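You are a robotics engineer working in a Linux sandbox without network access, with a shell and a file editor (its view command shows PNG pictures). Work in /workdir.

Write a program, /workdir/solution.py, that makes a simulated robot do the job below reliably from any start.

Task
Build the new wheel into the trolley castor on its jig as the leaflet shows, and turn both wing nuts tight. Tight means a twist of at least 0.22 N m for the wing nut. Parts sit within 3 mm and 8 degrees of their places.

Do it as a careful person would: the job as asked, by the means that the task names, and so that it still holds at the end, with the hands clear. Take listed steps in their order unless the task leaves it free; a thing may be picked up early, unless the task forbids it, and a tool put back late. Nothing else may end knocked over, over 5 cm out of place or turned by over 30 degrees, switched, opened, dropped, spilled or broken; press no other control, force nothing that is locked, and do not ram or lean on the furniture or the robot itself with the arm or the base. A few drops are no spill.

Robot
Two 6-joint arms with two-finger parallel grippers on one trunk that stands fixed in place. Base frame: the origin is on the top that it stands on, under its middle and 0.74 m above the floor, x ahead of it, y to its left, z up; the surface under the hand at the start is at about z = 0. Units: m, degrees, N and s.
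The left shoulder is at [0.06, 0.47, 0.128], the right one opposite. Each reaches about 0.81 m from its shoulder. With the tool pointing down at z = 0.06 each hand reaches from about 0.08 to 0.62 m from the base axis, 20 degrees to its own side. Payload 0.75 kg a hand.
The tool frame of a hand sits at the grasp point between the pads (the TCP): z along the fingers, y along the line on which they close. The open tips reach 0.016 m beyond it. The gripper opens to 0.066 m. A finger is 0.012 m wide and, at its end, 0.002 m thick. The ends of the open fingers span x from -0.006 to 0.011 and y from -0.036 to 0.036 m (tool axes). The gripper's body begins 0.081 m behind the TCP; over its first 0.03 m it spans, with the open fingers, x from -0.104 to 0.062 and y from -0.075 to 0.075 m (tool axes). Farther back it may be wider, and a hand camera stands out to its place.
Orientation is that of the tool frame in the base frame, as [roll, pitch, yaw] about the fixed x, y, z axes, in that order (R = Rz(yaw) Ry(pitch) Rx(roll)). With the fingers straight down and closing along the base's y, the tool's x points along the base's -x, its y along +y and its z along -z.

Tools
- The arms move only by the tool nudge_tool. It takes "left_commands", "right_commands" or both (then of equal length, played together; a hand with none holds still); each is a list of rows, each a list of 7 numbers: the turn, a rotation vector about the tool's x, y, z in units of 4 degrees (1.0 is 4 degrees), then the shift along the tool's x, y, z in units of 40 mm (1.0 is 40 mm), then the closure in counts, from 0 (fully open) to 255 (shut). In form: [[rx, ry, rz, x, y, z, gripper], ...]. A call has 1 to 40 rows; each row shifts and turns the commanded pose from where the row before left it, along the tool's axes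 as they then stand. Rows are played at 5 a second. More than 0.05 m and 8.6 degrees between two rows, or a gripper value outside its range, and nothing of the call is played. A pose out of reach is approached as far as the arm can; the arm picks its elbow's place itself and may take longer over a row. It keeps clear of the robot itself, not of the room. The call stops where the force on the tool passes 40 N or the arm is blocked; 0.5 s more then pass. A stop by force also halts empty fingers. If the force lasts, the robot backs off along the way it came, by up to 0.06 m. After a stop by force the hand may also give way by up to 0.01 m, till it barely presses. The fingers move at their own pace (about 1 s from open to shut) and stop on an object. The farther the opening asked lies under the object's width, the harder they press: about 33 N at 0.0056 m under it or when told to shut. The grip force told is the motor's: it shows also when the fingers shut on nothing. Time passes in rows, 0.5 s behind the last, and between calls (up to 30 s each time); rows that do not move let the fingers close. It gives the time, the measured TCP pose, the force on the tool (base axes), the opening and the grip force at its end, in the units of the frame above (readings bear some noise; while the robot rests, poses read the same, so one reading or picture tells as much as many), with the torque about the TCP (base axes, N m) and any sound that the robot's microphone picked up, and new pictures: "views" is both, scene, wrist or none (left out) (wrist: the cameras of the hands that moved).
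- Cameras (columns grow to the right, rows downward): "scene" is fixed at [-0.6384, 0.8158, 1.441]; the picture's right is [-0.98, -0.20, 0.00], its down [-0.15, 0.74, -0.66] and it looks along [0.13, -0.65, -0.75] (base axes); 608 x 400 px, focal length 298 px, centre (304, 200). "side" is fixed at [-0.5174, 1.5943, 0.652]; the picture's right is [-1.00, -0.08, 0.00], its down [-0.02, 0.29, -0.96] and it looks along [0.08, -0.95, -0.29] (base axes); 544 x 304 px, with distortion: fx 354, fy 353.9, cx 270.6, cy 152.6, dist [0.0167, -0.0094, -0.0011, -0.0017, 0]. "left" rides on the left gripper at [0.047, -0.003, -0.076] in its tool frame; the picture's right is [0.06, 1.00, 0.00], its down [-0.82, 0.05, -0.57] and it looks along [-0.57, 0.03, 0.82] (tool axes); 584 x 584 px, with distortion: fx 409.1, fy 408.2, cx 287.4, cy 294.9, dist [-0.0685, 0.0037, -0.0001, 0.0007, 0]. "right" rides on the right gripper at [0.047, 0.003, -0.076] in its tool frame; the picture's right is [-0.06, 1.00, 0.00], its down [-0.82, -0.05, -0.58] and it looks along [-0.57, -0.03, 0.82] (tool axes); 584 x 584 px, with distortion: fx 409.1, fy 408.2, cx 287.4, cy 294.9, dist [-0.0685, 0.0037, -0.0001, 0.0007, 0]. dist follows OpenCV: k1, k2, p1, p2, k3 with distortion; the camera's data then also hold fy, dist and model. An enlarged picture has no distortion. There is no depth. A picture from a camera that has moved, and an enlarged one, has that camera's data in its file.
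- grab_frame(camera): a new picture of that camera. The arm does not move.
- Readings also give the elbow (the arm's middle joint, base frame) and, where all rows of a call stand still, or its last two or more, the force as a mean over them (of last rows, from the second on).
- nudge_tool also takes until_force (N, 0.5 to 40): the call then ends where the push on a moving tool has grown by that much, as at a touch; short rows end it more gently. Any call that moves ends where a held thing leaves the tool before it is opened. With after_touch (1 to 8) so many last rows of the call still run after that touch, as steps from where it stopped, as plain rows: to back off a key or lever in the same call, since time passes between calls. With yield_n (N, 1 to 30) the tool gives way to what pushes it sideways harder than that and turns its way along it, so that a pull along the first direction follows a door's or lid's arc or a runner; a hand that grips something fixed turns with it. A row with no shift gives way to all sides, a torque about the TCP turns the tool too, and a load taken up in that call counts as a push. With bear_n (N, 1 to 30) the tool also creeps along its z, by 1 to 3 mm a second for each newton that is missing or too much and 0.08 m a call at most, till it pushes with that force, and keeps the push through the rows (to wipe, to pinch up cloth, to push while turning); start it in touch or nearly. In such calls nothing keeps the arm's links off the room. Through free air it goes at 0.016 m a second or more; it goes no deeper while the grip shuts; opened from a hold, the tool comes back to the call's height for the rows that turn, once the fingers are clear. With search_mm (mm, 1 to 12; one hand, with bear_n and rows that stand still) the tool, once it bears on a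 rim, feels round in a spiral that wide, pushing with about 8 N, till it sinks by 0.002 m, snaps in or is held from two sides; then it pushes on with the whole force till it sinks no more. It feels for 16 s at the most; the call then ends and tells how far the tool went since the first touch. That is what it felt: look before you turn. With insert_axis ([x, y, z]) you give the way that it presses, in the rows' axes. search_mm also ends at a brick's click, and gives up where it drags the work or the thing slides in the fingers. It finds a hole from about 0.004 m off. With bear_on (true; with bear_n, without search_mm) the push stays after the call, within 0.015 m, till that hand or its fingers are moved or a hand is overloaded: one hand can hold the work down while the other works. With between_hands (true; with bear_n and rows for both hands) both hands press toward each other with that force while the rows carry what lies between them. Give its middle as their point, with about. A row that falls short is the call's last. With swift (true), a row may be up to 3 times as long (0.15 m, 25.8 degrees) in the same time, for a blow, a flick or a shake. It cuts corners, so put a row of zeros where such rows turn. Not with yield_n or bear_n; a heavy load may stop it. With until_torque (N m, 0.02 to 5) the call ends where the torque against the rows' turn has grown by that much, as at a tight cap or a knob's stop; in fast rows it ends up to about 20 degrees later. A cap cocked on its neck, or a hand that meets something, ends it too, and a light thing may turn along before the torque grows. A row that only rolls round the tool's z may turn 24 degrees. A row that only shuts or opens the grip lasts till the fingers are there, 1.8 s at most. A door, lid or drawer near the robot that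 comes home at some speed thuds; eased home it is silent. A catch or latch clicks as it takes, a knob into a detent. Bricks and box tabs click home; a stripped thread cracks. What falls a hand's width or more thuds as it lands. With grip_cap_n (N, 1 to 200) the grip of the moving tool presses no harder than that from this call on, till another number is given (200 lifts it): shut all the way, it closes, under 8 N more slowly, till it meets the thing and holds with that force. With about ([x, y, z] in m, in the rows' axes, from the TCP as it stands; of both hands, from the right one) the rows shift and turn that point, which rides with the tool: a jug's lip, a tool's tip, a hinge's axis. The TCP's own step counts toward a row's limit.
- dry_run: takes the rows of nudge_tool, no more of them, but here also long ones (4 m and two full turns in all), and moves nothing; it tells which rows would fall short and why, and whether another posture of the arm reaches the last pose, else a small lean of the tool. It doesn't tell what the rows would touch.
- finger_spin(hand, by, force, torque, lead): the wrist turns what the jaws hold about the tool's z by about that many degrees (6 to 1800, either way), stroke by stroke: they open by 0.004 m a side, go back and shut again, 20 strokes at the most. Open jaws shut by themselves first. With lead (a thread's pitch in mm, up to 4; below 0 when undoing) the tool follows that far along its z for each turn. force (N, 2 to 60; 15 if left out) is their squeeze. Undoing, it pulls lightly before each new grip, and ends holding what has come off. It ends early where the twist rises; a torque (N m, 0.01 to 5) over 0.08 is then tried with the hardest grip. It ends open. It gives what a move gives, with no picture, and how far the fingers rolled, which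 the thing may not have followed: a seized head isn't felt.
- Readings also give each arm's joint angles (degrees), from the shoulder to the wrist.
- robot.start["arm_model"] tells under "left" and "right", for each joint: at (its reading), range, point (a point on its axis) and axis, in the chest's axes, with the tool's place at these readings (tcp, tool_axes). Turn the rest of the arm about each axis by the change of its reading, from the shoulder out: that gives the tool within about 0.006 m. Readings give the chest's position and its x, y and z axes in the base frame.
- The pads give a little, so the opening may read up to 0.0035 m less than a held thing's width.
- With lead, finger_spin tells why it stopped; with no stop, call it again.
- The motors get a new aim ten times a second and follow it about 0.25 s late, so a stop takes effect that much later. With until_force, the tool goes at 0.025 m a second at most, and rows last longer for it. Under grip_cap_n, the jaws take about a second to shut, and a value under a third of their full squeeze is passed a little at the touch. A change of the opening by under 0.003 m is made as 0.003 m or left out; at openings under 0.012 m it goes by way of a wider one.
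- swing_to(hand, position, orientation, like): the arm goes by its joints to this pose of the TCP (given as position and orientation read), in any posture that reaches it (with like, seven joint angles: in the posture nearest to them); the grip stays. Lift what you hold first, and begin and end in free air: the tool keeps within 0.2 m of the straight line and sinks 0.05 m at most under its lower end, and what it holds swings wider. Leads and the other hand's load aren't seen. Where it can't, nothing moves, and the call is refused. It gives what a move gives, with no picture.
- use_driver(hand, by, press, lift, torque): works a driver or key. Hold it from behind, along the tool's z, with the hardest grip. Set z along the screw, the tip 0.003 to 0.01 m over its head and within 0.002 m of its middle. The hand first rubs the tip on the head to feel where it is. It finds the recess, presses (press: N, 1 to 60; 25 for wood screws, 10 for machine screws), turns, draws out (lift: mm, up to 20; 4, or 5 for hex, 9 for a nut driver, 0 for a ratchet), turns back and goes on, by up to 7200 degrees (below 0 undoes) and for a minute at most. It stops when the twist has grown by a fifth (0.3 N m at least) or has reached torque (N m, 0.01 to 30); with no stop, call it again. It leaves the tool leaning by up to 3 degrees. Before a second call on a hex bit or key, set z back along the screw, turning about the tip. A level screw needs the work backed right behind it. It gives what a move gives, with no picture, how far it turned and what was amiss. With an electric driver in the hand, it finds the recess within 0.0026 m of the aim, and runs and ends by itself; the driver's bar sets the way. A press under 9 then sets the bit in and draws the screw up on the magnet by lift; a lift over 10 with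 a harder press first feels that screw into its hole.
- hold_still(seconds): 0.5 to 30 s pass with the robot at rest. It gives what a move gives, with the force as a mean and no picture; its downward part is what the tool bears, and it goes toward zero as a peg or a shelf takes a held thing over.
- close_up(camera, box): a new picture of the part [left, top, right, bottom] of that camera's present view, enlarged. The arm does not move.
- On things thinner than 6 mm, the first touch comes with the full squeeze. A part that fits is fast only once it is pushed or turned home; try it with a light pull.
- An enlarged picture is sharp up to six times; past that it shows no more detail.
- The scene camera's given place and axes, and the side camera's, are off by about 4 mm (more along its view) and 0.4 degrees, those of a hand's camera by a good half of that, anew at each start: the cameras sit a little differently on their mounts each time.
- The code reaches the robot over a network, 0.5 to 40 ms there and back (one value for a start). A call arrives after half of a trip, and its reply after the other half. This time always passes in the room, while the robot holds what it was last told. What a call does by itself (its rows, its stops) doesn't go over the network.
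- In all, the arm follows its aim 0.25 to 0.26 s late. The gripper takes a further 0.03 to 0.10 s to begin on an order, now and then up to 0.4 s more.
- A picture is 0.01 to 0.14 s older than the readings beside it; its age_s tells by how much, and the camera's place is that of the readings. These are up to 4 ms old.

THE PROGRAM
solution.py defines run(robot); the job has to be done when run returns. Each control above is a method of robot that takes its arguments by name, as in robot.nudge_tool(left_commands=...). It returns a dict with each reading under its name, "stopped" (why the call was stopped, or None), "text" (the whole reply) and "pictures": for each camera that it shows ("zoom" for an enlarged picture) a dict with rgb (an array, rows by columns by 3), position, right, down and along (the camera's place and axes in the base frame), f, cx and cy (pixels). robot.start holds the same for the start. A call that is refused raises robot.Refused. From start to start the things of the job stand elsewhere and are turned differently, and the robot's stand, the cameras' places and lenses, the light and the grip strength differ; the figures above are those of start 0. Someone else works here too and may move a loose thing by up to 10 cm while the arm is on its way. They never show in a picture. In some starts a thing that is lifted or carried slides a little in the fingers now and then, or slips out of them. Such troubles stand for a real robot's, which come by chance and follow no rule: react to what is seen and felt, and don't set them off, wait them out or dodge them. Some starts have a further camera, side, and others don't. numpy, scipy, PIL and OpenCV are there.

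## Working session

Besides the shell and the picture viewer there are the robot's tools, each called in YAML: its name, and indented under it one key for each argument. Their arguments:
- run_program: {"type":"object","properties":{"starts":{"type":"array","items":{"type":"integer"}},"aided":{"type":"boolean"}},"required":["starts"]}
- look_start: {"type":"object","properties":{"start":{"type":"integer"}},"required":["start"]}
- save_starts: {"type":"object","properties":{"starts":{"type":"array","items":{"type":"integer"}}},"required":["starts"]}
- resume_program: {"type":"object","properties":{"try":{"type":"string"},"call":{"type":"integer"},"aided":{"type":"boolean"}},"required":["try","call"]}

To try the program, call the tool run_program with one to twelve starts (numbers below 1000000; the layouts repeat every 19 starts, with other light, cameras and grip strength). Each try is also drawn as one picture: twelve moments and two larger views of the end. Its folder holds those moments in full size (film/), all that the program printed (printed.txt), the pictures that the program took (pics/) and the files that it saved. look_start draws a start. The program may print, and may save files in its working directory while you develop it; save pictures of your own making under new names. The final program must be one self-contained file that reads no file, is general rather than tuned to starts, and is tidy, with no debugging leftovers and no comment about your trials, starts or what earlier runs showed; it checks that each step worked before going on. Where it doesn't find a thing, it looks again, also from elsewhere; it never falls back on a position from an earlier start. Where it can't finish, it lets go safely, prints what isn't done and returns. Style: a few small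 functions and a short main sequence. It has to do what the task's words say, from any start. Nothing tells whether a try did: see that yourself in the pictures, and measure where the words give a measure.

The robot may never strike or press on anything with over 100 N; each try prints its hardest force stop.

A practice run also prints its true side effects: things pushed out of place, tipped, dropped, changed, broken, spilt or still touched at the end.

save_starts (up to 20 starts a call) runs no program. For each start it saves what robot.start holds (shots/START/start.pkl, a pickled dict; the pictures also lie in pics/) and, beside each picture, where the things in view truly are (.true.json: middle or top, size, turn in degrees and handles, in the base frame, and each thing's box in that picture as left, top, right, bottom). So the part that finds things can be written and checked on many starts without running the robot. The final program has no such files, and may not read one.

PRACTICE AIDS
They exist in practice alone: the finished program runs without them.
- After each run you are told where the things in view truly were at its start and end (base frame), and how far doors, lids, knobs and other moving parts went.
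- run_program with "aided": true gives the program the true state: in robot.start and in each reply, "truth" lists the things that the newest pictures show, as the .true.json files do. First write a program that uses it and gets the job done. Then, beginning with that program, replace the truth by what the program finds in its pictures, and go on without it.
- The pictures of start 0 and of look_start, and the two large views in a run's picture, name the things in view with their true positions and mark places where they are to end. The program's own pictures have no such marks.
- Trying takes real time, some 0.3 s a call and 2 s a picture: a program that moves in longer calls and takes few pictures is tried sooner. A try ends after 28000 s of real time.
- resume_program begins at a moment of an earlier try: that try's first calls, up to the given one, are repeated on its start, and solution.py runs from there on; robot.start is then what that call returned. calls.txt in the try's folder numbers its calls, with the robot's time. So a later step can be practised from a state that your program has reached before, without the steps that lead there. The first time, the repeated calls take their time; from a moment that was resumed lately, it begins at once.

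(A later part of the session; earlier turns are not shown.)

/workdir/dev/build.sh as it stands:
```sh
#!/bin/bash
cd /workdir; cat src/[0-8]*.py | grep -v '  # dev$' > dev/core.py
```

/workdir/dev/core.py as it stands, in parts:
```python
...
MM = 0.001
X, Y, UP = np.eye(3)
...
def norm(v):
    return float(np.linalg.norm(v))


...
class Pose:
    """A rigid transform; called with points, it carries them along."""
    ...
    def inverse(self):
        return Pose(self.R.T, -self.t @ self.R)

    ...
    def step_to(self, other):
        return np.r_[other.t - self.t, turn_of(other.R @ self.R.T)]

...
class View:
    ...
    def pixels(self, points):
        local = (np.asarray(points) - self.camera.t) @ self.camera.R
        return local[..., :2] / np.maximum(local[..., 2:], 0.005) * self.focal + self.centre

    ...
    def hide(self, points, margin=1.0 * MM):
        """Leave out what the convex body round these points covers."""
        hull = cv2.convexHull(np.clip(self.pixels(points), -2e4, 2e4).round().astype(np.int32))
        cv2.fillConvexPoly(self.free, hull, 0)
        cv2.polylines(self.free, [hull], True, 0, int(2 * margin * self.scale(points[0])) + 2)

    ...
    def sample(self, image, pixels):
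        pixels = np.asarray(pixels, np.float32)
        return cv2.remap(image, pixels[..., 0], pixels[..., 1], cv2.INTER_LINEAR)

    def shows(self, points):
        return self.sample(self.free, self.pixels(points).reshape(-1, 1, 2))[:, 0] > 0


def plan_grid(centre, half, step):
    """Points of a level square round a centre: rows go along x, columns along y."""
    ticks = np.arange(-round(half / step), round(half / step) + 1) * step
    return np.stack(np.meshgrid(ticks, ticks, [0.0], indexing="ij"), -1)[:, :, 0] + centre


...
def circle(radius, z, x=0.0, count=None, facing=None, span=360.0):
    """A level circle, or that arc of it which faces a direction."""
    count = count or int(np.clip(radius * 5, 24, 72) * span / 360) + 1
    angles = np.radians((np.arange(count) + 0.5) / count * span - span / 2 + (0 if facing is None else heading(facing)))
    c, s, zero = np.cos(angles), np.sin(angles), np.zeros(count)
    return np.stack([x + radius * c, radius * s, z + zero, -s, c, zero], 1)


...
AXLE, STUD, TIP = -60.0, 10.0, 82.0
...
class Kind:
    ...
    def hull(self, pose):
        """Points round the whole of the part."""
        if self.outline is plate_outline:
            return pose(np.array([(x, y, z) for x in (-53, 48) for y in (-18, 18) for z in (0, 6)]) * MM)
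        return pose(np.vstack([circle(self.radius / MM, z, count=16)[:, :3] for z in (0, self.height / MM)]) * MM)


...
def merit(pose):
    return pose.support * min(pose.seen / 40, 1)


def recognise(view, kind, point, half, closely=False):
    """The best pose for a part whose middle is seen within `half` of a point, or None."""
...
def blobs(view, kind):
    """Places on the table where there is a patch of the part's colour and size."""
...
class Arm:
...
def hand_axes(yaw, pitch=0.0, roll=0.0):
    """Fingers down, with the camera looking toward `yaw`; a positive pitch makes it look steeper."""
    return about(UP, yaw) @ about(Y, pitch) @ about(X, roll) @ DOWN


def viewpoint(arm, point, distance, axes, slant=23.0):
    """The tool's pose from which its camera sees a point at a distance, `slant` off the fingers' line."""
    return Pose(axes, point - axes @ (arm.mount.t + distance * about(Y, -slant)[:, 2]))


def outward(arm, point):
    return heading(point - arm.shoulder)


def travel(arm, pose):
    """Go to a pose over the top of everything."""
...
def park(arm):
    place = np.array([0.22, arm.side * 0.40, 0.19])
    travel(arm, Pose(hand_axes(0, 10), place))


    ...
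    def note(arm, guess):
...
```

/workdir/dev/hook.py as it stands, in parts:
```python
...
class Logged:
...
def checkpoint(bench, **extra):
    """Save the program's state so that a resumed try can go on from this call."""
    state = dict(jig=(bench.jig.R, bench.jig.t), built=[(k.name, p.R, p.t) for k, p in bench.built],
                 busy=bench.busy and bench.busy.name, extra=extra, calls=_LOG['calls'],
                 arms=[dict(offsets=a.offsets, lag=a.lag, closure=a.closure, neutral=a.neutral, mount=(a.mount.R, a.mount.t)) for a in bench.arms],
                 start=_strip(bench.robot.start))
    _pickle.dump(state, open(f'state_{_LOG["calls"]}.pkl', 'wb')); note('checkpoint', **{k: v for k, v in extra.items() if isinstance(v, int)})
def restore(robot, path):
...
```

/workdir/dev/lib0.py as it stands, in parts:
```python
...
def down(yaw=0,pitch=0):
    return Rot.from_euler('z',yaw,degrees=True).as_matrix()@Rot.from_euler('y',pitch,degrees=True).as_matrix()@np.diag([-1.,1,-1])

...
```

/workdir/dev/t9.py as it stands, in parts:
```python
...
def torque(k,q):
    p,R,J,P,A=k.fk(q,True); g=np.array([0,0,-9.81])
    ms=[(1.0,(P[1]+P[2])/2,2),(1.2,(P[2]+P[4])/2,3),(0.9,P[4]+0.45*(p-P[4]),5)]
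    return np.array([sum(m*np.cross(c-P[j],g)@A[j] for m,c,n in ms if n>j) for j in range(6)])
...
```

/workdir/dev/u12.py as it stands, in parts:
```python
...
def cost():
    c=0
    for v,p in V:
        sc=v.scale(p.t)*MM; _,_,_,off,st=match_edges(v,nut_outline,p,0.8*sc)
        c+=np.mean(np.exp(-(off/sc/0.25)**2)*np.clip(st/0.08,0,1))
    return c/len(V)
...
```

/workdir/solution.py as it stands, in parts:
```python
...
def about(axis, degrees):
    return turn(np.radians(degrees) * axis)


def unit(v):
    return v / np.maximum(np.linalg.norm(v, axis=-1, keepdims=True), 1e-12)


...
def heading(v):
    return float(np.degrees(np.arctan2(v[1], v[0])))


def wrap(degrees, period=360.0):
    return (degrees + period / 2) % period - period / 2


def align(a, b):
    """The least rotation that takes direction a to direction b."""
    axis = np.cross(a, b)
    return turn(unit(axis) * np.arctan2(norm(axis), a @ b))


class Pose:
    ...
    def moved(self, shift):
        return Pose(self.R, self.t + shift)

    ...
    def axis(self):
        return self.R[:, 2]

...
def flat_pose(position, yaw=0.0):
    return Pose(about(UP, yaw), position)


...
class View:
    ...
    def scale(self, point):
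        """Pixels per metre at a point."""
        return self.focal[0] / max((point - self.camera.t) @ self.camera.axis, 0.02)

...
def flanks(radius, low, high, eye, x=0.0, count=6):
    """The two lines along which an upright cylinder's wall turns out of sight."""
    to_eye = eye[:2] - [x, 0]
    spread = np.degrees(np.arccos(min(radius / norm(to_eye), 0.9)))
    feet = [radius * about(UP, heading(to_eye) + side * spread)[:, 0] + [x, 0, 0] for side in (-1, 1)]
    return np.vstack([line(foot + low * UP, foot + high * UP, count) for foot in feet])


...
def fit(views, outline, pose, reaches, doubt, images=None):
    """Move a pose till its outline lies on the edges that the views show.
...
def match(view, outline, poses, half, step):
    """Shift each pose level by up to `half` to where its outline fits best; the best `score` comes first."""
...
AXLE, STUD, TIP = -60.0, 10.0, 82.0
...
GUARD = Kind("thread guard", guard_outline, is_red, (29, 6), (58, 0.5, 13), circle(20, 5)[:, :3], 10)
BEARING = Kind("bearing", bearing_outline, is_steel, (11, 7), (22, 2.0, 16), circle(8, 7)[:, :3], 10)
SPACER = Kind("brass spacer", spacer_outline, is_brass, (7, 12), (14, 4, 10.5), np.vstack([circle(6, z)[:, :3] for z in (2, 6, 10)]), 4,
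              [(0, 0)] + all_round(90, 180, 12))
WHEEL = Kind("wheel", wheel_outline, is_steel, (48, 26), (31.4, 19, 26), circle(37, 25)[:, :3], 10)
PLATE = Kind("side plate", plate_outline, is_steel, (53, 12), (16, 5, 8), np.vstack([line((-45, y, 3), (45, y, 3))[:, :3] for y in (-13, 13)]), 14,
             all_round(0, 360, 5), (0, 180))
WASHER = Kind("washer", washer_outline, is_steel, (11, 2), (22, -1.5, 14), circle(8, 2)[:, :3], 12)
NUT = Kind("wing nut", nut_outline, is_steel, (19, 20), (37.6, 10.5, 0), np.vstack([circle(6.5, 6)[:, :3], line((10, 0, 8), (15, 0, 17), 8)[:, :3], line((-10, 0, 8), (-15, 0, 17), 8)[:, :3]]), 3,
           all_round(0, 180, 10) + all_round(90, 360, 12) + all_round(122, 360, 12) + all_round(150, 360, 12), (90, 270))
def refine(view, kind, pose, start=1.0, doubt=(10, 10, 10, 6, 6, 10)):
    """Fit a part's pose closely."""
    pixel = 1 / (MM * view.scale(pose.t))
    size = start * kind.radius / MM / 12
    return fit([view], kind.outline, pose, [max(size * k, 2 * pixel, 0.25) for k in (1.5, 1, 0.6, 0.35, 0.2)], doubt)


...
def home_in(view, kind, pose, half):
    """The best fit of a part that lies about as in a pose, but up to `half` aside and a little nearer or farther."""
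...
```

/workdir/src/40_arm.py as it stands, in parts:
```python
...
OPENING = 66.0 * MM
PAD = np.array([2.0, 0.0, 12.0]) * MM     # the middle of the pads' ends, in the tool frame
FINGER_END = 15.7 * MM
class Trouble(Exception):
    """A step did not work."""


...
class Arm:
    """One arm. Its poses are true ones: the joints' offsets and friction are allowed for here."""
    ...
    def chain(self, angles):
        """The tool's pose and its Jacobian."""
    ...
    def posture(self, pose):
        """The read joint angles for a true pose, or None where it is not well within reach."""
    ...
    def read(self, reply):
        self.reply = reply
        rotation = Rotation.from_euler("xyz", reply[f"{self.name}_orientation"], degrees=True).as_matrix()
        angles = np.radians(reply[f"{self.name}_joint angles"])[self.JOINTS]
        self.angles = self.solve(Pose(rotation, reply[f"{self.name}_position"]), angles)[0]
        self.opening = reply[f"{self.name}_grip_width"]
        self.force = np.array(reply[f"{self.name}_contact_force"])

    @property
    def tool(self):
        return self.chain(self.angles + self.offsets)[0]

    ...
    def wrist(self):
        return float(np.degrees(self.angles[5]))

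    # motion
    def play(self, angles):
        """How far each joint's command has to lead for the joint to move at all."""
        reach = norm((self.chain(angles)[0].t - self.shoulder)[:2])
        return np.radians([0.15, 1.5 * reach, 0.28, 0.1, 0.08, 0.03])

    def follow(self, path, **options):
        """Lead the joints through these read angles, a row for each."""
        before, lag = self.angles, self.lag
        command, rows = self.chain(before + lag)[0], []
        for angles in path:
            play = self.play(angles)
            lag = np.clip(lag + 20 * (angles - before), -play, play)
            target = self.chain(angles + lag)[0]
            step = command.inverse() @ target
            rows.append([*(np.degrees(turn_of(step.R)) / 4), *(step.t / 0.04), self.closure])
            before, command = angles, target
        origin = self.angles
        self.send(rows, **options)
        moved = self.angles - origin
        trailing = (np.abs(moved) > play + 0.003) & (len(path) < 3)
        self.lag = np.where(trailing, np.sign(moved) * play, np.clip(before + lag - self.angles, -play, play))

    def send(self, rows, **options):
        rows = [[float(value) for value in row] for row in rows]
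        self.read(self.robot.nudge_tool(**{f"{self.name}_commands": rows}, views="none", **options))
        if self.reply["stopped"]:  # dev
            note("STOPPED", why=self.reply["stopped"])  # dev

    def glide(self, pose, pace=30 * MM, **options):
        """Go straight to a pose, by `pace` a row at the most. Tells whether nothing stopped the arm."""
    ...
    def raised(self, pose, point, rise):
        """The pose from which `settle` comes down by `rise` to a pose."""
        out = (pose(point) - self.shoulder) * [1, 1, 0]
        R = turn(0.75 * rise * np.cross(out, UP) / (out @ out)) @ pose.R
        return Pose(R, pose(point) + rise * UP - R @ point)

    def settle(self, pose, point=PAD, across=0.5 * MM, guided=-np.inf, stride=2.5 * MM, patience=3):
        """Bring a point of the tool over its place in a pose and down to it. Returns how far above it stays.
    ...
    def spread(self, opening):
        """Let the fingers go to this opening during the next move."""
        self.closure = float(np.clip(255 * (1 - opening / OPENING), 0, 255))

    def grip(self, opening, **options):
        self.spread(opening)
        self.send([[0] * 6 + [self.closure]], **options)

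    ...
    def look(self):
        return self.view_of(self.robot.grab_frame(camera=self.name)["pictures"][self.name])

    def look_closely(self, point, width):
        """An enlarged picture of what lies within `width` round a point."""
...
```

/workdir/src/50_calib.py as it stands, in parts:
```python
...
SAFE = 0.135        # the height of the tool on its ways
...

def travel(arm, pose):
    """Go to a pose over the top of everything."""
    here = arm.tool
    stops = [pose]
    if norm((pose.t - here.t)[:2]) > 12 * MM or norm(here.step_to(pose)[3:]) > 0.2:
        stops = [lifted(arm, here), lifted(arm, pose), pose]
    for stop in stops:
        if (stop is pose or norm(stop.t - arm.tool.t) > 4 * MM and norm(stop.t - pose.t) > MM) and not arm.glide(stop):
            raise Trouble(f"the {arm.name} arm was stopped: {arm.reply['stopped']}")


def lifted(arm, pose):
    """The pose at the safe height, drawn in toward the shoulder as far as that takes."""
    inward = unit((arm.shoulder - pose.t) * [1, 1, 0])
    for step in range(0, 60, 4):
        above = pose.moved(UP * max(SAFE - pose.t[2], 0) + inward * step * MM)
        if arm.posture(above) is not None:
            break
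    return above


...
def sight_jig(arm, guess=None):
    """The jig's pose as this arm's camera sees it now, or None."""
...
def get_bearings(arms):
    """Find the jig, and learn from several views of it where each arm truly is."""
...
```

View /workdir/pics/a.png

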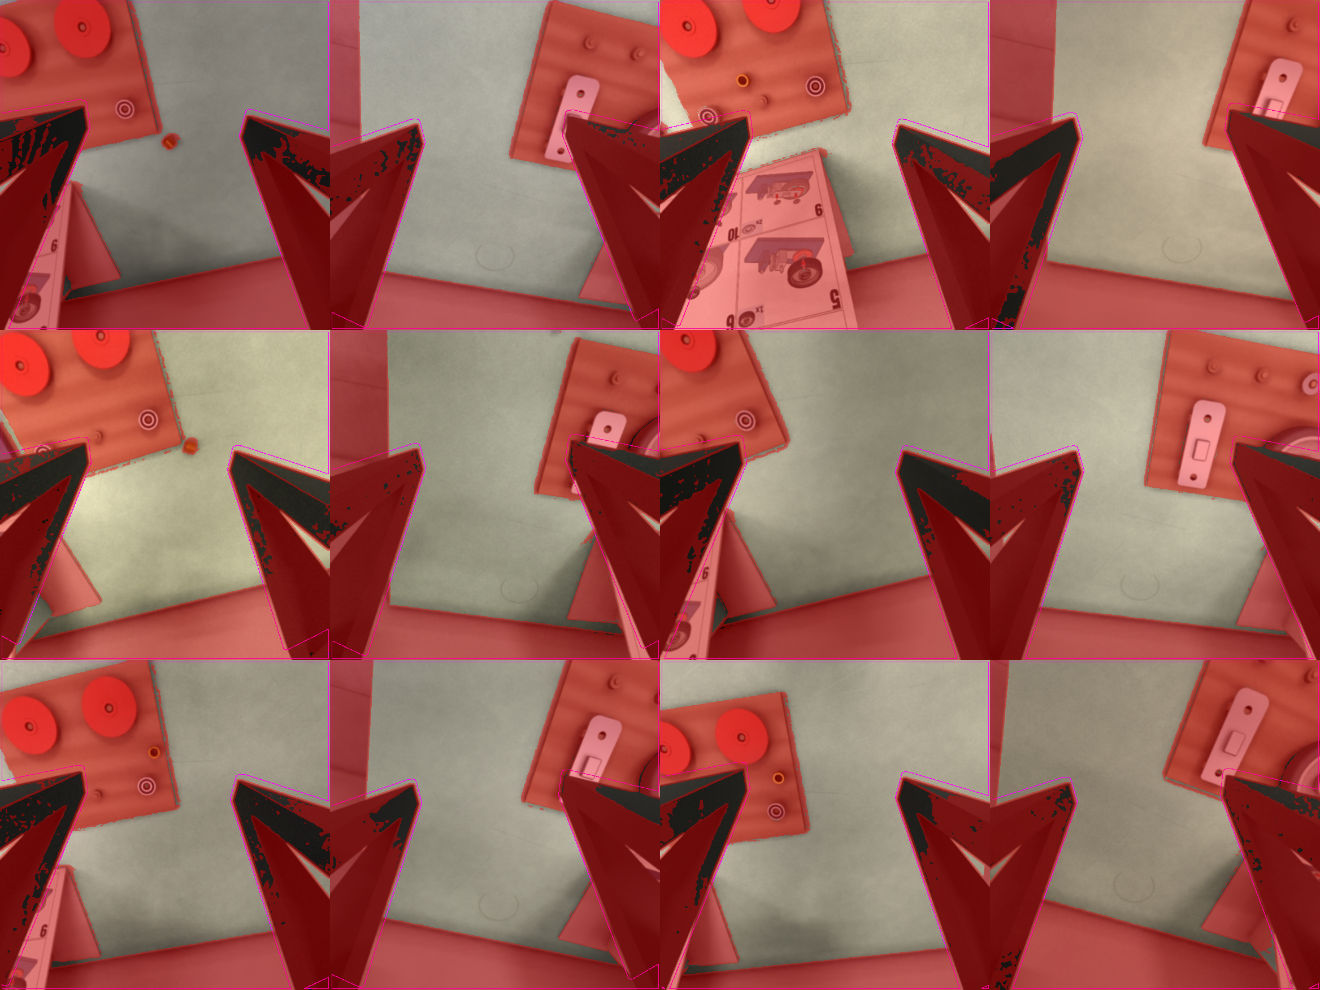

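```bash
cd /workdir && cat > src/60_find.py <<'E'
# ---------------------------------------------------------------- finding parts

CELL = 4 * MM
TABLE = plan_grid(np.array([0.2, 0.0, 0.0]), 0.68, CELL)[110:240]
BODY = np.array([(x, side * y, z) for side in (-1, 1)       # the hand's outermost points, in the tool frame
                 for x, y, z in ((25, 75, -80), (-25, 75, -80), (-102, 22, -93), (-114, 22, -116), (62, 10, -72), (22, 30, -30))]) * MM


class Bench:
    """The arms, and what they know of the table."""

    def __init__(self, robot):
        self.robot = robot
        self.arms = [Arm(robot, "left"), Arm(robot, "right")]
        self.jig = None
        self.built = []         # the parts on the jig, with their poses in its frame
        self.busy = None        # the arm that is not parked
        self.forget()

    def forget(self):
        self.views = []         # wide pictures of the table
        self.room = np.zeros(TABLE.shape[:2], np.float32)       # how far bare table extends round each cell

    def remember(self, view):
        warmth, green = (np.abs(cv2.GaussianBlur(colour, (0, 0), 2)) for colour in (view.warmth, view.green))
        bare = view.sample((warmth < 0.075) * (green < 0.06) * view.free, view.pixels(TABLE))
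        self.room = cv2.distanceTransform(bare | (self.room > 0), cv2.DIST_L2, 5) * CELL
        self.views.append(view)

    def room_at(self, point):
        cell = np.round((point - TABLE[0, 0])[:2] / CELL).astype(int)
        return self.room[tuple(np.clip(cell, 0, np.array(self.room.shape) - 1))]

    def use(self, arm):
        if self.busy not in (None, arm):
            park(self.busy)
        self.busy = arm

    def pin(self, x, z=TIP):
        return self.jig((x * MM, 0, z * MM))

    def arm_for(self, point, goal=None):
        """The arm nearest to a point, or of those that reach it the one nearest to a goal."""
        able = [arm for arm in self.arms if arm.distance(point) < 0.555 and goal is not None]
        return min(able, key=lambda arm: arm.distance(goal)) if able else min(self.arms, key=lambda arm: arm.distance(point))

    def hide_built(self, view):
        for kind, pose in self.built:
            view.hide(kind.hull(self.jig @ pose), 2 * MM)


def awkwardness(bench, arm, pose):
    """The cost of a pose: for a wound-up wrist, and for the hand's body near leaflet, trunk, jig or boards."""
    angles = arm.posture(pose)
    body = pose(BODY)
    if angles is None or body[:, 2].min() < 8 * MM:
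        return np.inf
    leaflet = max((body[:, 0] - 0.4 * body[:, 2] - np.maximum(np.abs(body[:, 1]) - 0.4, 0)).max() - 0.33, 0)
    trunk = max(0.07 - np.linalg.norm(body[:, :2], axis=1).min(), 0)
    jig = np.all(np.abs(bench.jig.inverse()(body)) < [0.12, 0.06, 0.09], axis=1).sum()
    boards = sum(point[2] < 24 * MM and bench.room_at(point) < 12 * MM for point in body)
    return 0.15 * angles[5] ** 2 + 0.3 * angles[3] ** 2 + 60 * leaflet + 100 * trunk + 2 * jig + 2 * boards


def easiest(bench, arm, poses, cost=lambda pose: 0):
    """The pose of least cost, or None where none is in reach."""
    costs = [awkwardness(bench, arm, pose) + cost(pose) for pose in poses]
    return poses[int(np.argmin(costs))] if np.isfinite(min(costs, default=np.inf)) else None


def survey(bench, near):
    """Take wide pictures of the table, the nearest to a point first."""
    spots = [np.array([x, side * y, 0.01]) for side in (1, -1)
             for x, y in ((0.27, 0.26), (0.33, 0.39), (0.34, 0.15), (0.15, 0.15), (0.14, 0.31), (0.30, 0.04),
                          (0.17, 0.03), (0.05, 0.22), (0.30, 0.54))]
    for spot in [near] + sorted((spot for spot in spots if norm(spot - near) > 0.04), key=lambda spot: norm(spot - near)):
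        arm = bench.arm_for(spot)
        pose = viewpoint(arm, spot * [1, 1, 0], 0.3, hand_axes(outward(arm, spot), 12), 20)
        if arm.posture(pose) is not None:
            bench.use(arm)
            if not arm.holding:
                arm.spread(OPENING)
            travel(arm, pose)
            view = arm.look()
            bench.remember(view)
            note("survey", view=view, spot=spot)  # dev
            yield view


def on_leaflet(view, point, radius):
    """Whether what lies round a point at the table's back has not the colour of table or wood."""
    ring = point + np.vstack([circle(radius / MM + gap, 0, count=24)[:, :3] for gap in (8, 16, 24)]) * MM
    ring = ring[view.shows(ring)]
    return point[0] > 0.34 and (len(ring) < 12 or np.mean(view.sample(view.warmth, view.pixels(ring)[:, None]) > -0.1) < 0.5)


def candidates(bench, view, kind):
    """The middles of what may be loose parts of a kind in a wide picture, each with its merit."""
    bench.hide_built(view)
    points = [point for point in blobs(view, kind) if not on_leaflet(view, point, kind.radius)]
    poses = [recognise(view, kind, point, 0.3 * kind.radius + 5 * MM) for point in points]
    return [(pose.support, pose(kind.middle)) for pose in poses if pose and pose.support > 0.45 and pose.seen > 20]


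def inspect(bench, arm, kind, point):
    """Look closely at where a part's middle may be. Returns the arm, its picture and the part's pose, or None."""
    height = kind.height / 2 + 48 * MM + 0.7 * kind.radius
    pose = easiest(bench, arm, [Pose(hand_axes(yaw), point + UP * height) for yaw in range(0, 360, 30)],
                   lambda pose: 0.5 * norm(arm.tool.step_to(pose)[3:]))
    if pose is None:
        return None
    bench.use(arm)
    arm.spread(OPENING)
    travel(arm, pose)
    view = arm.look_closely(point, 2 * kind.radius + 55 * MM)
    bench.hide_built(view)
    sample("inspect", view, kind, point=point)  # dev
    part = recognise(view, kind, point, 18 * MM, closely=True)
    if part and merit(part) < 0.8:
        part = max(part, recognise(view, kind, part(kind.middle), 8 * MM, closely=True) or part, key=merit)
    note("inspect", view=view, kind=kind, pose=part)  # dev
    return (arm, view, part) if part and merit(part) > 0.62 else None


def find(bench, kind, near, goal, left_there=False):
    """Find a loose part: where it was left, in the pictures at hand, then in new ones, beginning near a point."""
    tried = []
    known = [(2, near)] * left_there + [found for view in bench.views for found in candidates(bench, view, kind)]
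    for batch in chain([known], (candidates(bench, view, kind) for view in survey(bench, near))):
        for _, point in sorted(batch, key=lambda found: -found[0]):
            if all(norm((point - other)[:2]) > 8 * MM for other in tried):
                tried.append(point)
                found = inspect(bench, bench.arm_for(point, goal), kind, point)
                if found:
                    return found
    raise Trouble(f"no {kind.name} was found")


def free_spot(bench, arms, room):
    """A place of bare table within easy reach of the given arms."""
    near = np.array([0.18, 0.0, 0.0]) if len(arms) > 1 else np.array([0.12, 0.18 * arms[0].side, 0.0])
    reaches = np.array([np.linalg.norm((TABLE - arm.shoulder)[..., :2], axis=2) for arm in arms])
    usable = (reaches.max(0) < 0.545) & (reaches.min(0) > 0.2) & (np.abs(TABLE[..., 0] - 0.21) < 0.13)
    strain = 0.5 * np.maximum(reaches.max(0) - 0.42, 0) + 0.05 * np.linalg.norm(TABLE - near, axis=2)
    for looks, _ in enumerate(chain([None], survey(bench, near))):
        wanted = room + max(30 - 10 * looks, 0) * MM
        worth = np.where(usable & (bench.room > wanted), np.minimum(bench.room, room + 50 * MM) - strain, -np.inf)
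        if np.isfinite(worth.max()):
            note("spot", at=TABLE.reshape(-1, 3)[worth.argmax()], room=float(bench.room.ravel()[worth.argmax()]))  # dev
            return TABLE.reshape(-1, 3)[worth.argmax()]
    raise Trouble("no free place on the table was found")


E
python3 - <<'E'
def sub(path, a, b):
    s=open(path).read(); assert s.count(a)==1,(path,a,s.count(a)); open(path,'w').write(s.replace(a,b))
sub('/workdir/src/40_arm.py','''        return float(np.degrees(self.angles[5]))
''','''        """The last joint's angle; it grows as the tool turns about its z."""
        return float(np.degrees(self.angles[5]) * np.sign(self.axes[5] @ self.home.axis))

    @property
    def holding(self):
        return self.closure > 250 and self.opening > 5 * MM

    def distance(self, point):
        return norm((point - self.shoulder)[:2])
''')
sub('/workdir/src/40_arm.py','''        self.force = np.array(reply[f"{self.name}_contact_force"])
''','''        self.force = np.array(reply[f"{self.name}_contact_force"])
        self.torque = np.array(reply[f"{self.name}_wrist_torque"])
''')
sub('/workdir/src/40_arm.py','''        reach = norm((self.chain(angles)[0].t - self.shoulder)[:2])
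        return np.radians([0.15, 1.5 * reach, 0.28, 0.1, 0.08, 0.03])''','''        return np.radians([0.15, 1.5 * self.distance(self.chain(angles)[0].t), 0.28, 0.1, 0.08, 0.03])''')
E
grep -n "" src/70_handle.py | sed -n '1,12p'
```

```text
1:# ---------------------------------------------------------------- taking and placing
2:
3:GAP = 4 * MM        # between a part and each finger before they shut
4:
5:
6:def in_hand(kind, axes):
7:    """The pose in the tool frame of a part that is gripped with the tool's axes standing so to its own."""
8:    ends = np.array([0.5 * MM if kind is NUT else 3 * MM, 0, FINGER_END])
9:    return Pose(axes, UP * kind.hold - axes @ ends).inverse()
10:
11:
12:def clutter(view, kind, part):
```

```bash
cd /workdir && cat > src/70_handle.py <<'E'
# ---------------------------------------------------------------- taking and setting down

GAP = 4 * MM            # between a part and each finger before they shut
TOPPLED = 45.0          # a part that is tilted by more has to be set upright first
LEANS = (38.0, -47.0)   # how far the hand can pitch close to the table


def in_hand(kind, axes):
    """The pose in the tool frame of a part that is gripped with the tool's axes standing so to its own."""
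    ends = np.array([0.5 * MM if kind is NUT else 3 * MM, 0, FINGER_END])
    return Pose(axes, UP * kind.hold - axes @ ends).inverse()


def righting_grips(kind, part):
    """Grips on a toppled part with the hand leaning toward its top, so that a lean the other way rights it."""
    waist, pad = part(UP * (12.3 * MM if kind is NUT else kind.height / 2)), np.array([2.5, 0, 13.0]) * MM
    toward = heading(part.axis)
    ways = [(toward, LEANS[0]), (toward + 180, LEANS[1])] if kind is NUT else [(toward, 26), (toward + 180, 26)]
    turns = [hand_axes(*way) for way in ways]
    if kind is NUT:
        turns = [align(R[:, 1], part.R[:, 0] * np.sign(part.R[:, 0] @ R[:, 1])) @ R for R in turns]
    return [Pose(R, waist - R @ pad).inverse() @ part for R in turns]


def clutter(view, kind, part):
    """A cost of tool poses, for edges in the picture where the fingers would come down."""
    view.hide(kind.hull(part), 1.5 * MM)
    tone = cv2.GaussianBlur(view.tone, (0, 0), 0.5 * MM * view.scale(part.t))
    slope = np.linalg.norm(np.dstack(np.gradient(tone, axis=(0, 1))), axis=2) * MM * view.scale(part.t)
    edges = (np.clip(slope / 0.05 - 0.4, 0, 1) * view.free).astype(np.float32)
    room = np.array([(x, side * (kind.width / MM / 2 + y), 15.7 - z)
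                     for x in range(-5, 12, 2) for side in (-1, 1) for y in range(1, 12) for z in (0, 8)]) * MM
    return lambda pose: 12 * float(view.sample(edges, view.pixels(pose(room))[:, None]).mean())


def sighting_pose(kind, pose):
    """From a tool pose that holds a part on a pin's tip, the one from which the camera sees that tip."""
    aside = {WHEEL: 0 * X, PLATE: 27 * MM * Y}.get(kind, (kind.radius + 6 * MM) * X)
    return pose.moved(12 * MM * UP - pose.R @ aside * [1, 1, 0])


def placing(bench, arm, kind, held, x):
    """The best tool pose that holds a part at the height of the pins' tips, or None."""
    yaws = (0,) if kind is PLATE else range(0, 360, 15)
    poses = [bench.jig @ flat_pose((x * MM, 0, TIP * MM), yaw) @ held.inverse() for yaw in yaws]
    poses = [pose for pose in poses if arm.posture(sighting_pose(kind, pose)) is not None
             and arm.posture(pose.moved(22 * MM * UP)) is not None]
    return easiest(bench, arm, poses, lambda pose: 3 * (kind is not NUT) * (pose.R[:, 1] @ bench.jig.R[:, 0]) ** 4)


def choose_grip(bench, arm, view, kind, part, x):
    """How a part is to lie in the hand, and whether it can go straight to its pin like that."""
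    cost = clutter(view, kind, part)
    toppled = part.tilt > TOPPLED
    for pitch in () if toppled else (0,) if kind is NUT else (0, -8, 8):
        grips = [in_hand(kind, hand_axes(yaw, pitch)) for yaw in kind.yaws]
        groups = [[held] for held in grips] if kind is PLATE else [grips]
        grips = [held for group in groups if placing(bench, arm, kind, group[0], x) for held in group]
        pose = easiest(bench, arm, [part @ held.inverse() for held in grips], cost)
        if pose:
            return pose.inverse() @ part, True
    grips = righting_grips(kind, part) if toppled else [in_hand(kind, hand_axes(yaw)) for yaw in kind.yaws]
    pose = easiest(bench, arm, [part @ held.inverse() for held in grips], cost)
    if pose is None:
        raise Trouble(f"the {kind.name} is out of reach")
    return pose.inverse() @ part, False


def follow_up(view, kind, pose, slack):
    """The pose of a part that is thought to lie within `slack` of a pose, or None."""
    sample("follow", view, kind, pose=pose)  # dev
    part = home_in(view, kind, pose, slack)
    good = merit(part) > 0.55
    if np.degrees(norm(np.cross(part.axis, pose.axis))) < 2.5:
        level = Pose(align(part.axis, pose.axis) @ part.R, part.t)
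        part = refine(view, kind, level.moved(part(UP * kind.height) - level(UP * kind.height)), 0.3, (1, 1, 1, 0.05, 0.05, 3))
    note("free", view=view, kind=kind, pose=part)  # dev
    return part if good else None


def let_go(arm, kind, height):
    """Open the fingers a little and lift the hand to a height."""
    arm.grip(max(kind.width, arm.opening) + 2 * GAP)
    note("opened", force=arm.force, z=arm.tool.t[2])  # dev
    rise(arm, height, 12 * MM)


def take(bench, arm, kind, part, held):
    """Pick a part up. Returns its pose in the tool frame."""
    clear = max(kind.height - kind.hold, 4 * MM) + 6 * MM
    bench.use(arm)
    arm.spread(kind.width + 2 * GAP + 4 * MM * (part.tilt > TOPPLED))
    travel(arm, (part @ held.inverse()).moved((clear + 8 * MM) * UP))
    before = part  # dev
    part = follow_up(arm.look_closely(part(kind.middle), 2 * kind.radius + 25 * MM), kind, part, 5 * MM)
    if part is None:
        raise Trouble(f"the {kind.name} is no longer where it was")
    note("again", shift=before.step_to(part), support=part.support)  # dev
    pose = part @ held.inverse()
    arm.glide(arm.raised(pose, PAD, clear + 3 * MM))
    arm.settle(pose, across=0.8 * MM, stride=3.5 * MM, patience=2)
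    held = arm.tool.inverse() @ part
    held.t[1] -= held(UP * kind.hold)[1]
    arm.grip(0)
    note("gripped", opening=arm.opening, force=arm.reply[f"{arm.name}_grip_force"])  # dev
    for view in bench.views:
        view.hide(kind.hull(part), 4 * MM)
    gripped = -4.5 * MM < arm.opening - kind.width < 1.5 * MM
    if not (gripped and arm.glide(arm.tool.moved(24 * MM * UP), 5 * MM)):
        let_go(arm, kind, pose.t[2] + 30 * MM)
        raise Trouble(f"the {kind.name} did not come up in the fingers")
    return held


def lowering(kind, held, spot, yaw):
    """The tool's pose that stands a held part on a spot, as upright as the hand's lean allows."""
    if held.axis[2] > 0 and kind is SPACER:
        held = held @ Pose(about(X, 180), UP * kind.height)
    R = about(UP, yaw) @ held.R.T
    excess = np.degrees(np.arccos(min(-R[2, 2], 1))) - abs(LEANS[int(R[2, 0] < 0)])
    R = about(unit(np.cross(R[:, 2], -UP)), max(excess, 0)) @ R
    ends = np.array([(-2 * MM, 0, FINGER_END), (8.4 * MM, 0, FINGER_END)])
    foot = held(circle(9 if kind is NUT else kind.width / MM / 2, 0)[:, :3] * MM)
    return Pose(R, spot - R @ held.t * [1, 1, 0] - UP * ((np.vstack([ends, foot]) @ R[2]).min() + 2.5 * MM))


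def set_down(bench, arm, kind, held, spot):
    """Stand a held part on the table."""
    pose = easiest(bench, arm, [lowering(kind, held, spot, yaw) for yaw in range(0, 360, 15)],
                   lambda pose: 0 if arm.posture(pose.moved(0.03 * UP)) is not None else np.inf)
    if pose is None:
        raise Trouble(f"the {kind.name} cannot be set down")
    bench.use(arm)
    travel(arm, arm.raised(pose, held.t, 12 * MM))
    arm.settle(pose, held.t, guided=np.inf, stride=2 * MM, patience=2)
    let_go(arm, kind, pose.t[2] + 35 * MM)


def fetch(bench, kind, x, near):
    """Get a part upright into a hand that reaches its pin. Returns that arm and the part's pose in its hand."""
    fitter = bench.arm_for(bench.pin(x))
    for moves in range(5):
        arm, view, part = find(bench, kind, near, bench.pin(x), left_there=moves > 0)
        if part.tilt < 2.5:
            part = flat_pose(part.t, part.yaw)
        held, ready = choose_grip(bench, arm, view, kind, part, x)
        note("grip", arm=arm.name, ready=ready, lean=180 - held.tilt)  # dev
        if ready:
            return arm, take(bench, arm, kind, part, held)
        spot = free_spot(bench, [arm], 0.05) if part.tilt > TOPPLED else free_spot(bench, [arm, fitter], kind.radius + 6 * MM)
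        set_down(bench, arm, kind, take(bench, arm, kind, part, held), spot)
        near = spot + kind.middle
    raise Trouble(f"the {kind.name} could not be got into the right grip")


E
cat > src/72_fit.py <<'E'
# ---------------------------------------------------------------- putting parts on the pins

def tip_outline(eye):
    return np.vstack([circle(3, 0), flanks(3.87, -7, -1.5, eye)])


def sight_tip(bench, view, x):
    """Correct the jig's place by where a pin's tip is seen. Tells whether it was seen."""
    guess = Pose(bench.jig.R, bench.pin(x))
    pose = match(view, tip_outline, [guess], 6 * MM, 0.15 * MM)[0]
    pose = fit([view], tip_outline, pose, (0.5, 0.3, 0.2), (2, 2, 0.02, 0.02, 0.02, 0.02))
    note("tip", view=view, outline=tip_outline, pose=pose, shift=pose.t - guess.t)  # dev
    seen = pose.support > 0.6 and pose.seen > 14
    if seen:
        bench.jig = bench.jig.moved(pose.t - guess.t)
    return seen


def aim(bench, arm, kind, held, x):
    """Look at a held part and at its pin in one picture. Returns the part's pose in the hand."""
    if kind is PLATE:
        x = min((AXLE, STUD), key=lambda x: norm(bench.pin(x) - (arm.tool @ arm.mount).t))
    tip, part = bench.pin(x), arm.tool @ held
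    view = arm.look_closely((part.t + tip) / 2 if kind.radius < 0.02 else part.t, 2 * kind.radius + 38 * MM)
    part = follow_up(view, kind, part, 6 * MM)
    if part is None or not arm.holding:
        raise Trouble(f"the {kind.name} is not in the hand as it was")
    note("held", shift=held.step_to(arm.tool.inverse() @ part), support=part.support)  # dev
    if kind is not WHEEL:
        view.hide(kind.hull(part), 0.3 * MM)
    if (kind is not WHEEL or part(UP * kind.height)[2] < tip[2]) and not sight_tip(bench, view, x):
        raise Trouble("the pin was not seen")
    return arm.tool.inverse() @ part


def thread(bench, arm, kind, held, x, end):
    """Bring a held part's bore over its pin and down it, to the height `end` if it slides freely."""
    def at(z):
        return bench.jig @ flat_pose((x * MM, 0, z * MM), yaw) @ held.inverse()

    pose = placing(bench, arm, kind, held, x)
    if pose is None:
        raise Trouble(f"the pin is out of reach with the {kind.name} held like this")
    yaw = (pose @ held).yaw - bench.jig.yaw
    for _ in range(4):
        travel(arm, sighting_pose(kind, at(TIP)))
        held = aim(bench, arm, kind, held, x)
        top = TIP
        if kind is WHEEL:
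            arm.glide(at(TIP + 8))
            arm.settle(at(TIP + 4), held.t, across=1.2 * MM)
            arm.glide(at(end + 22), 4 * MM)
            held = aim(bench, arm, kind, held, x)
            top = end + 12
        arm.glide(arm.raised(at(top - 3), held.t, 14 * MM), 8 * MM)
        high = arm.settle(at(end), held.t, guided=(top - 1.5) * MM, stride=2 * MM)
        if end + high / MM < top - 2.5 or not arm.holding:
            return
        rise(arm, at(TIP + 12).t[2], 8 * MM)
    raise Trouble(f"the {kind.name} did not go onto its pin")


def press(bench, arm, kind, x, seat, high):
    """Push a part down its pin with the finger ends. Returns how far over the top of its place they stop."""
    def at(z):
        return Pose(start.R, bench.pin(x, seat) + UP * (kind.height + z) - start.R @ ends)

    ends, start = np.array([3 * MM, 0, FINGER_END]), arm.tool
    arm.spread(kind.rim)
    arm.glide(arm.raised(at(high), ends, 12 * MM), 6 * MM)
    left = high + 3 * MM + arm.settle(at(high + 3 * MM), ends, across=0.6 * MM)
    for _ in range(30):
        before = left
        arm.glide(at(max(left - 7 * MM, -3.5 * MM)), 4 * MM)
        left = arm.tool(ends)[2] - at(0)(ends)[2]
        note("press", left=left, miss=arm.tool.step_to(at(left)), force=arm.force)  # dev
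        if arm.reply["stopped"] or left < -2.5 * MM or before - left < 0.3 * MM and (left < MM or arm.force[2] > 33):
            break
    rise(arm, start.t[2], 8 * MM)
    return left


def on_pin(bench, arm, kind, x, seat):
    """The pose in which a part is seen on its pin, or None."""
    arm.grip(OPENING)
    yaws = range(0, 180, 10) if kind is NUT else (0,)
    poses = [bench.jig @ flat_pose((x * MM, 0, z * MM), yaw) for z in np.arange(seat - 1, TIP + 2) for yaw in yaws]
    view = arm.look_closely(poses[len(poses) // 2](kind.middle), 2 * kind.radius + 40 * MM)
    for pin in (AXLE, STUD) if kind is not NUT else ():
        view.hide(bench.jig(np.vstack([circle(4, z, pin)[:, :3] for z in (seat + kind.height / MM, TIP)]) * MM), 0)
    sample("placed", view, kind, jig=bench.jig, x=x, seat=seat)  # dev
    step = kind.radius / 40
    best = match(view, kind.outline, poses, max(1.0 * MM, step), step)[:3]
    part = max((refine(view, kind, pose, 0.6, (0.5, 0.5, 3, 4, 4, 6)) for pose in best), key=merit)
    note("placed", view=view, kind=kind, pose=part, high=part.t[2] - seat * MM)  # dev
    return part if merit(part) > 0.6 else None


def push_home(bench, arm, kind, x, seat):
    """See to it that a part on a pin sits right down on its seat. Tells whether it is there at all."""
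    for _ in range(5):
        part = on_pin(bench, arm, kind, x, seat)
        high = part.t[2] - seat * MM if part else (TIP - seat) * MM
        if high < 1.2 * MM:
            return True
        left = press(bench, arm, kind, x, seat, high)
        if left < 1.0 * MM:
            return bool(part) or left > -1.0 * MM
    raise Stuck(f"the {kind.name} does not go down to its seat")


E
cat > src/75_nut.py <<'E'
# ---------------------------------------------------------------- turning the wing nuts

WRENCH = 22 * MM        # with this opening the fingers stand between the wings and push them round
CLEAR = 47 * MM         # with this one they pass outside the wings
WINGS = 80.5            # the height of the finger ends while they do
PITCH = 1.25 * MM
TIGHT = 0.45            # N m as read: twice what is asked, for the reading includes the wrist's friction


def roll(arm, angle, pace, **options):
    """Turn the wrist to an angle, by `pace` degrees a row. Tells whether nothing stopped it."""
    degrees = angle - arm.wrist
    count = int(abs(degrees) / pace) + 1
    for first in range(0, count, 40):
        arm.send([[0, 0, degrees / count / 4, 0, 0, 0, arm.closure]] * min(count - first, 40), **options)
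        if arm.reply["stopped"]:
            return False
    return True


def centre(arm, hub, tolerance):
    """Stand the open hand upright round the nut."""
    ends = FINGER_END * UP
    for _ in range(4):
        miss = hub - arm.tool(ends)
        note("centre", miss=miss)  # dev
        if norm(miss[:2]) < tolerance and abs(miss[2]) < tolerance:
            return
        R = align(arm.tool.axis, -UP) @ arm.tool.R
        pose = Pose(R, hub - R @ ends)
        if miss[2] > -MM or norm(miss) > 8 * MM:
            arm.glide(arm.raised(pose, ends, 6 * MM), 8 * MM)
        arm.settle(pose, ends, across=MM, stride=2 * MM)


def tighten(arm):
    """Go on turning in small steps while the twist rises. Tells whether the nut came tight."""
    twists = []
    while arm.wrist < 165 and (len(twists) < 5 or max(twists[-3:]) > 0.12):
        arm.send([[0, 0, 0.5, 0, 0, 0, arm.closure], [0] * 6 + [arm.closure]])
        twists.append(arm.torque[2])
        note("tighten", wrist=arm.wrist, torque=arm.torque, force=arm.force)  # dev
        if twists[-1] > TIGHT:
            return True
    return False


def screw_down(bench, arm, x, seat):
    """Turn a wing nut on a pin, stroke by stroke, till it is tight. Tells whether there is one."""
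    tight = False
    for _ in range(10):
        nut = on_pin(bench, arm, NUT, x, seat) or on_pin(bench, arm, NUT, x, seat)
        if nut is None:
            return False
        high = nut.t[2] - seat * MM
        if tight and high < 2 * MM:
            return True
        hub = np.r_[nut.t[:2], WINGS * MM]
        centre(arm, hub, 1.5 * MM)
        gap = arm.wrist + heading(arm.tool.R.T @ nut.R[:, 0])
        for stroke in range(4):
            arm.grip(CLEAR)
            roll(arm, wrap(gap + 78, 180) - 78, 20)
            centre(arm, hub, 3 * MM)
            arm.grip(WRENCH)
            pace = 20 if high - stroke * PITCH / 2 > 2 * MM else 8
            tight = not roll(arm, 90, pace, until_torque=0.1) and tighten(arm)
            gap = arm.wrist - 42
            note("stroke", wrist=arm.wrist, torque=arm.torque, force=arm.force, miss=hub - arm.tool(FINGER_END * UP))  # dev
            if tight:
                roll(arm, arm.wrist - 15, 8)
                break
    raise Stuck("a wing nut does not come tight")


E
cat > src/80_steps.py <<'E'
# ---------------------------------------------------------------- the job

# The leaflet's steps: the part, its place along the jig, and the height of its seat (mm).
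LEAFLET = [(GUARD, AXLE, 24), (BEARING, AXLE, 30), (SPACER, AXLE, 37), (WHEEL, AXLE, 30), (BEARING, AXLE, 49),
           (GUARD, AXLE, 56), (PLATE, (AXLE + STUD) / 2, 62.5), (WASHER, AXLE, 65), (WASHER, STUD, 66),
           (NUT, AXLE, 67), (NUT, STUD, 68)]


def finish(bench, arm, kind, x, seat):
    """Seat or tighten a part that is thought to be on its pin. Tells whether it is there."""
    return screw_down(bench, arm, x, seat) if kind is NUT else push_home(bench, arm, kind, x, seat)


def put_on(bench, arm, kind, held, x, seat):
    """Put a held part onto its pin and let go of it."""
    thread(bench, arm, kind, held, x, {WHEEL: seat, PLATE: seat, NUT: TIP - 8}.get(kind, TIP - 12))
    if kind is NUT:
        roll(arm, 130, 15, until_torque=0.15)
    else:
        let_go(arm, kind, (TIP + 30) * MM)


def empty_hands(bench, kind):
    """Set down what a hand still holds. Returns where, or else where that hand was."""
    for arm in bench.arms:
        if arm.holding:
            spot = free_spot(bench, [arm], kind.radius + 10 * MM)
            set_down(bench, arm, kind, in_hand(kind, hand_axes(0)), spot)
            return spot
    return bench.busy.tool.t * [1, 1, 0]


def look_over(bench, x):
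    """Sight the jig anew and hold the nearest hand open over a pin. Returns its arm."""
    arm = bench.arm_for(bench.pin(x))
    bench.use(arm)
    arm.spread(OPENING)
    travel(arm, viewpoint(arm, bench.jig.t, 0.26, hand_axes(outward(arm, bench.jig.t))))
    seen = sight_jig(arm, bench.jig)
    note("jig", pose=seen)  # dev
    if seen and max(norm((seen((pin * MM, 0, 0)) - bench.pin(pin))[:2]) for pin in (AXLE, STUD)) > 3 * MM:
        bench.jig = flat_pose(seen.t * [1, 1, 0], seen.yaw)
    poses = [Pose(hand_axes(bench.jig.yaw + yaw), bench.pin(x, TIP + 35)) for yaw in (0, 180)]
    travel(arm, easiest(bench, arm, poses) or poses[0])
    return arm


def build_in(bench, kind, x, seat):
    """Do one step of the leaflet, beginning anew after a mishap."""
    near = np.array([0.14, -0.26, 0] if kind is NUT else [0.27, 0.26 if kind in (GUARD, BEARING, SPACER) else -0.26, 0])
    for _ in range(8):
        try:
            arm, held = fetch(bench, kind, x, near)
            put_on(bench, arm, kind, held, x, seat)
            if finish(bench, arm, kind, x, seat):
                break
        except Trouble as trouble:
            print(f"Trying again: {trouble}")
            note("TROUBLE", why=str(trouble), at=bench.busy.tool.t)  # dev
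        bench.forget()
        near = empty_hands(bench, kind)
        if norm(near - bench.pin(x, 0)) < 0.05:
            arm = look_over(bench, x)
            if on_pin(bench, arm, kind, x, seat) and finish(bench, arm, kind, x, seat):
                break
    else:
        raise Stuck(f"the {kind.name} could not be built in")
    bench.built.append((kind, Pose(t=(x * MM, 0, seat * MM))))


def withdraw(bench, kind):
    """Let go safely and take the hands clear."""
    try:
        if bench.busy:
            empty_hands(bench, kind)
            park(bench.busy)
    except (Trouble, bench.robot.Refused) as trouble:
        print(f"The hands could not be taken clear: {trouble}")


E
cat > src/90_main.py <<'E'
def run(robot):
    robot = Logged(robot)  # dev
    bench = Bench(robot)
    try:
        bench.jig = get_bearings(bench.arms)
        for step in LEAFLET:
            note("=====", kind=step[0]); checkpoint(bench, step=len(bench.built))  # dev
            build_in(bench, *step)
        print("The castor is built and both wing nuts are tight.")
    except (Trouble, Stuck, robot.Refused) as trouble:
        print(f"Stopped: {trouble}. Not built in:", ", ".join(step[0].name for step in LEAFLET[len(bench.built):]))
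    withdraw(bench, LEAFLET[min(len(bench.built), len(LEAFLET) - 1)][0])
E
python3 - <<'E'
def sub(path, a, b):
    s=open(path).read(); assert s.count(a)==1,(path,a,s.count(a)); open(path,'w').write(s.replace(a,b))
sub('/workdir/src/40_arm.py','''    """A step did not work."""
''','''    """A step did not work, but can be tried again."""


class Stuck(Exception):
    """The job cannot be finished."""
''')
sub('/workdir/src/40_arm.py','''        self.lag = np.where(trailing, np.sign(moved) * play, np.clip(before + lag - self.angles, -play, play))
''','''        lag = np.where(trailing, np.sign(moved) * play, np.clip(before + lag - self.angles, -play, play))
        self.lag = 0 * lag if self.reply["stopped"] else lag
''')
sub('/workdir/src/50_calib.py','''def travel(arm, pose):
    """Go to a pose over the top of everything."""
    here = arm.tool
    stops = [pose]
    if norm((pose.t - here.t)[:2]) > 12 * MM or norm(here.step_to(pose)[3:]) > 0.2:
        stops = [lifted(arm, here), lifted(arm, pose), pose]
    for stop in stops:
        if (stop is pose or norm(stop.t - arm.tool.t) > 4 * MM and norm(stop.t - pose.t) > MM) and not arm.glide(stop):
            raise Trouble(f"the {arm.name} arm was stopped: {arm.reply['stopped']}")


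def lifted(arm, pose):
    """The pose at the safe height, drawn in toward the shoulder as far as that takes."""
    inward = unit((arm.shoulder - pose.t) * [1, 1, 0])
    for step in range(0, 60, 4):
        above = pose.moved(UP * max(SAFE - pose.t[2], 0) + inward * step * MM)
        if arm.posture(above) is not None:
            break
    return above
''','''def lifted(arm, pose, height):
    """The pose at a height or above it, drawn in toward the shoulder as far as that takes."""
    inward = unit((arm.shoulder - pose.t) * [1, 1, 0])
    for step in range(0, 60, 4):
        above = pose.moved(UP * max(height - pose.t[2], 0) + inward * step * MM)
        if arm.posture(above) is not None:
            break
    return above


def go(arm, pose, pace=30 * MM):
    if not arm.glide(pose, pace):
        raise Trouble(f"the {arm.name} arm was {arm.reply['stopped']}")


def rise(arm, height, pace=30 * MM):
    """Lift the hand straight up. After pressing, the first move may only take the load off."""
    here = arm.tool
    for _ in range(3):
        if arm.tool.t[2] < height - 7 * MM:
            go(arm, lifted(arm, here, height), pace)


def travel(arm, pose):
    """Go to a pose over the top of everything."""
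    way = arm.tool.step_to(pose)
    if norm(way[:2]) > 12 * MM or norm(way[3:]) > 0.2:
        rise(arm, SAFE)
        if pose.t[2] < SAFE:
            go(arm, lifted(arm, pose, SAFE))
    go(arm, pose)
''')
E
cat > dev/mkfull.sh <<'E'
#!/bin/bash
# mkfull.sh : solution.py = sources + harness + main (with notes)
cd /workdir; dev/build.sh; cat src/[0-8]*.py dev/hook.py src/9*.py > solution.py; python3 -m py_compile solution.py
E
cat > dev/resume.sh <<'E'
#!/bin/bash
# resume.sh RUNDIR CALL [last step] : solution.py goes on from that checkpoint
cd /workdir; dev/build.sh; cat src/[0-8]*.py dev/hook.py > solution.py
cat >> solution.py <<EOF


def run(robot):
    robot = Logged(robot)
    bench, extra = restore(robot, '/workdir/runs/$1/state_$2.pkl')
    try:
        for step in LEAFLET[len(bench.built):${3:-11}]:
            note("=====", kind=step[0]); checkpoint(bench, step=len(bench.built))
            build_in(bench, *step)
        checkpoint(bench, step=len(bench.built))
    except Exception:
        _tb.print_exc(file=__import__('sys').stdout)
    withdraw(bench, step[0])
EOF
python3 -m py_compile solution.py
E
chmod +x dev/*.sh; dev/mkfull.sh; python3 -m pyflakes solution.py 2>&1 | head
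```

```text
python3.13: No module named pyflakes
```

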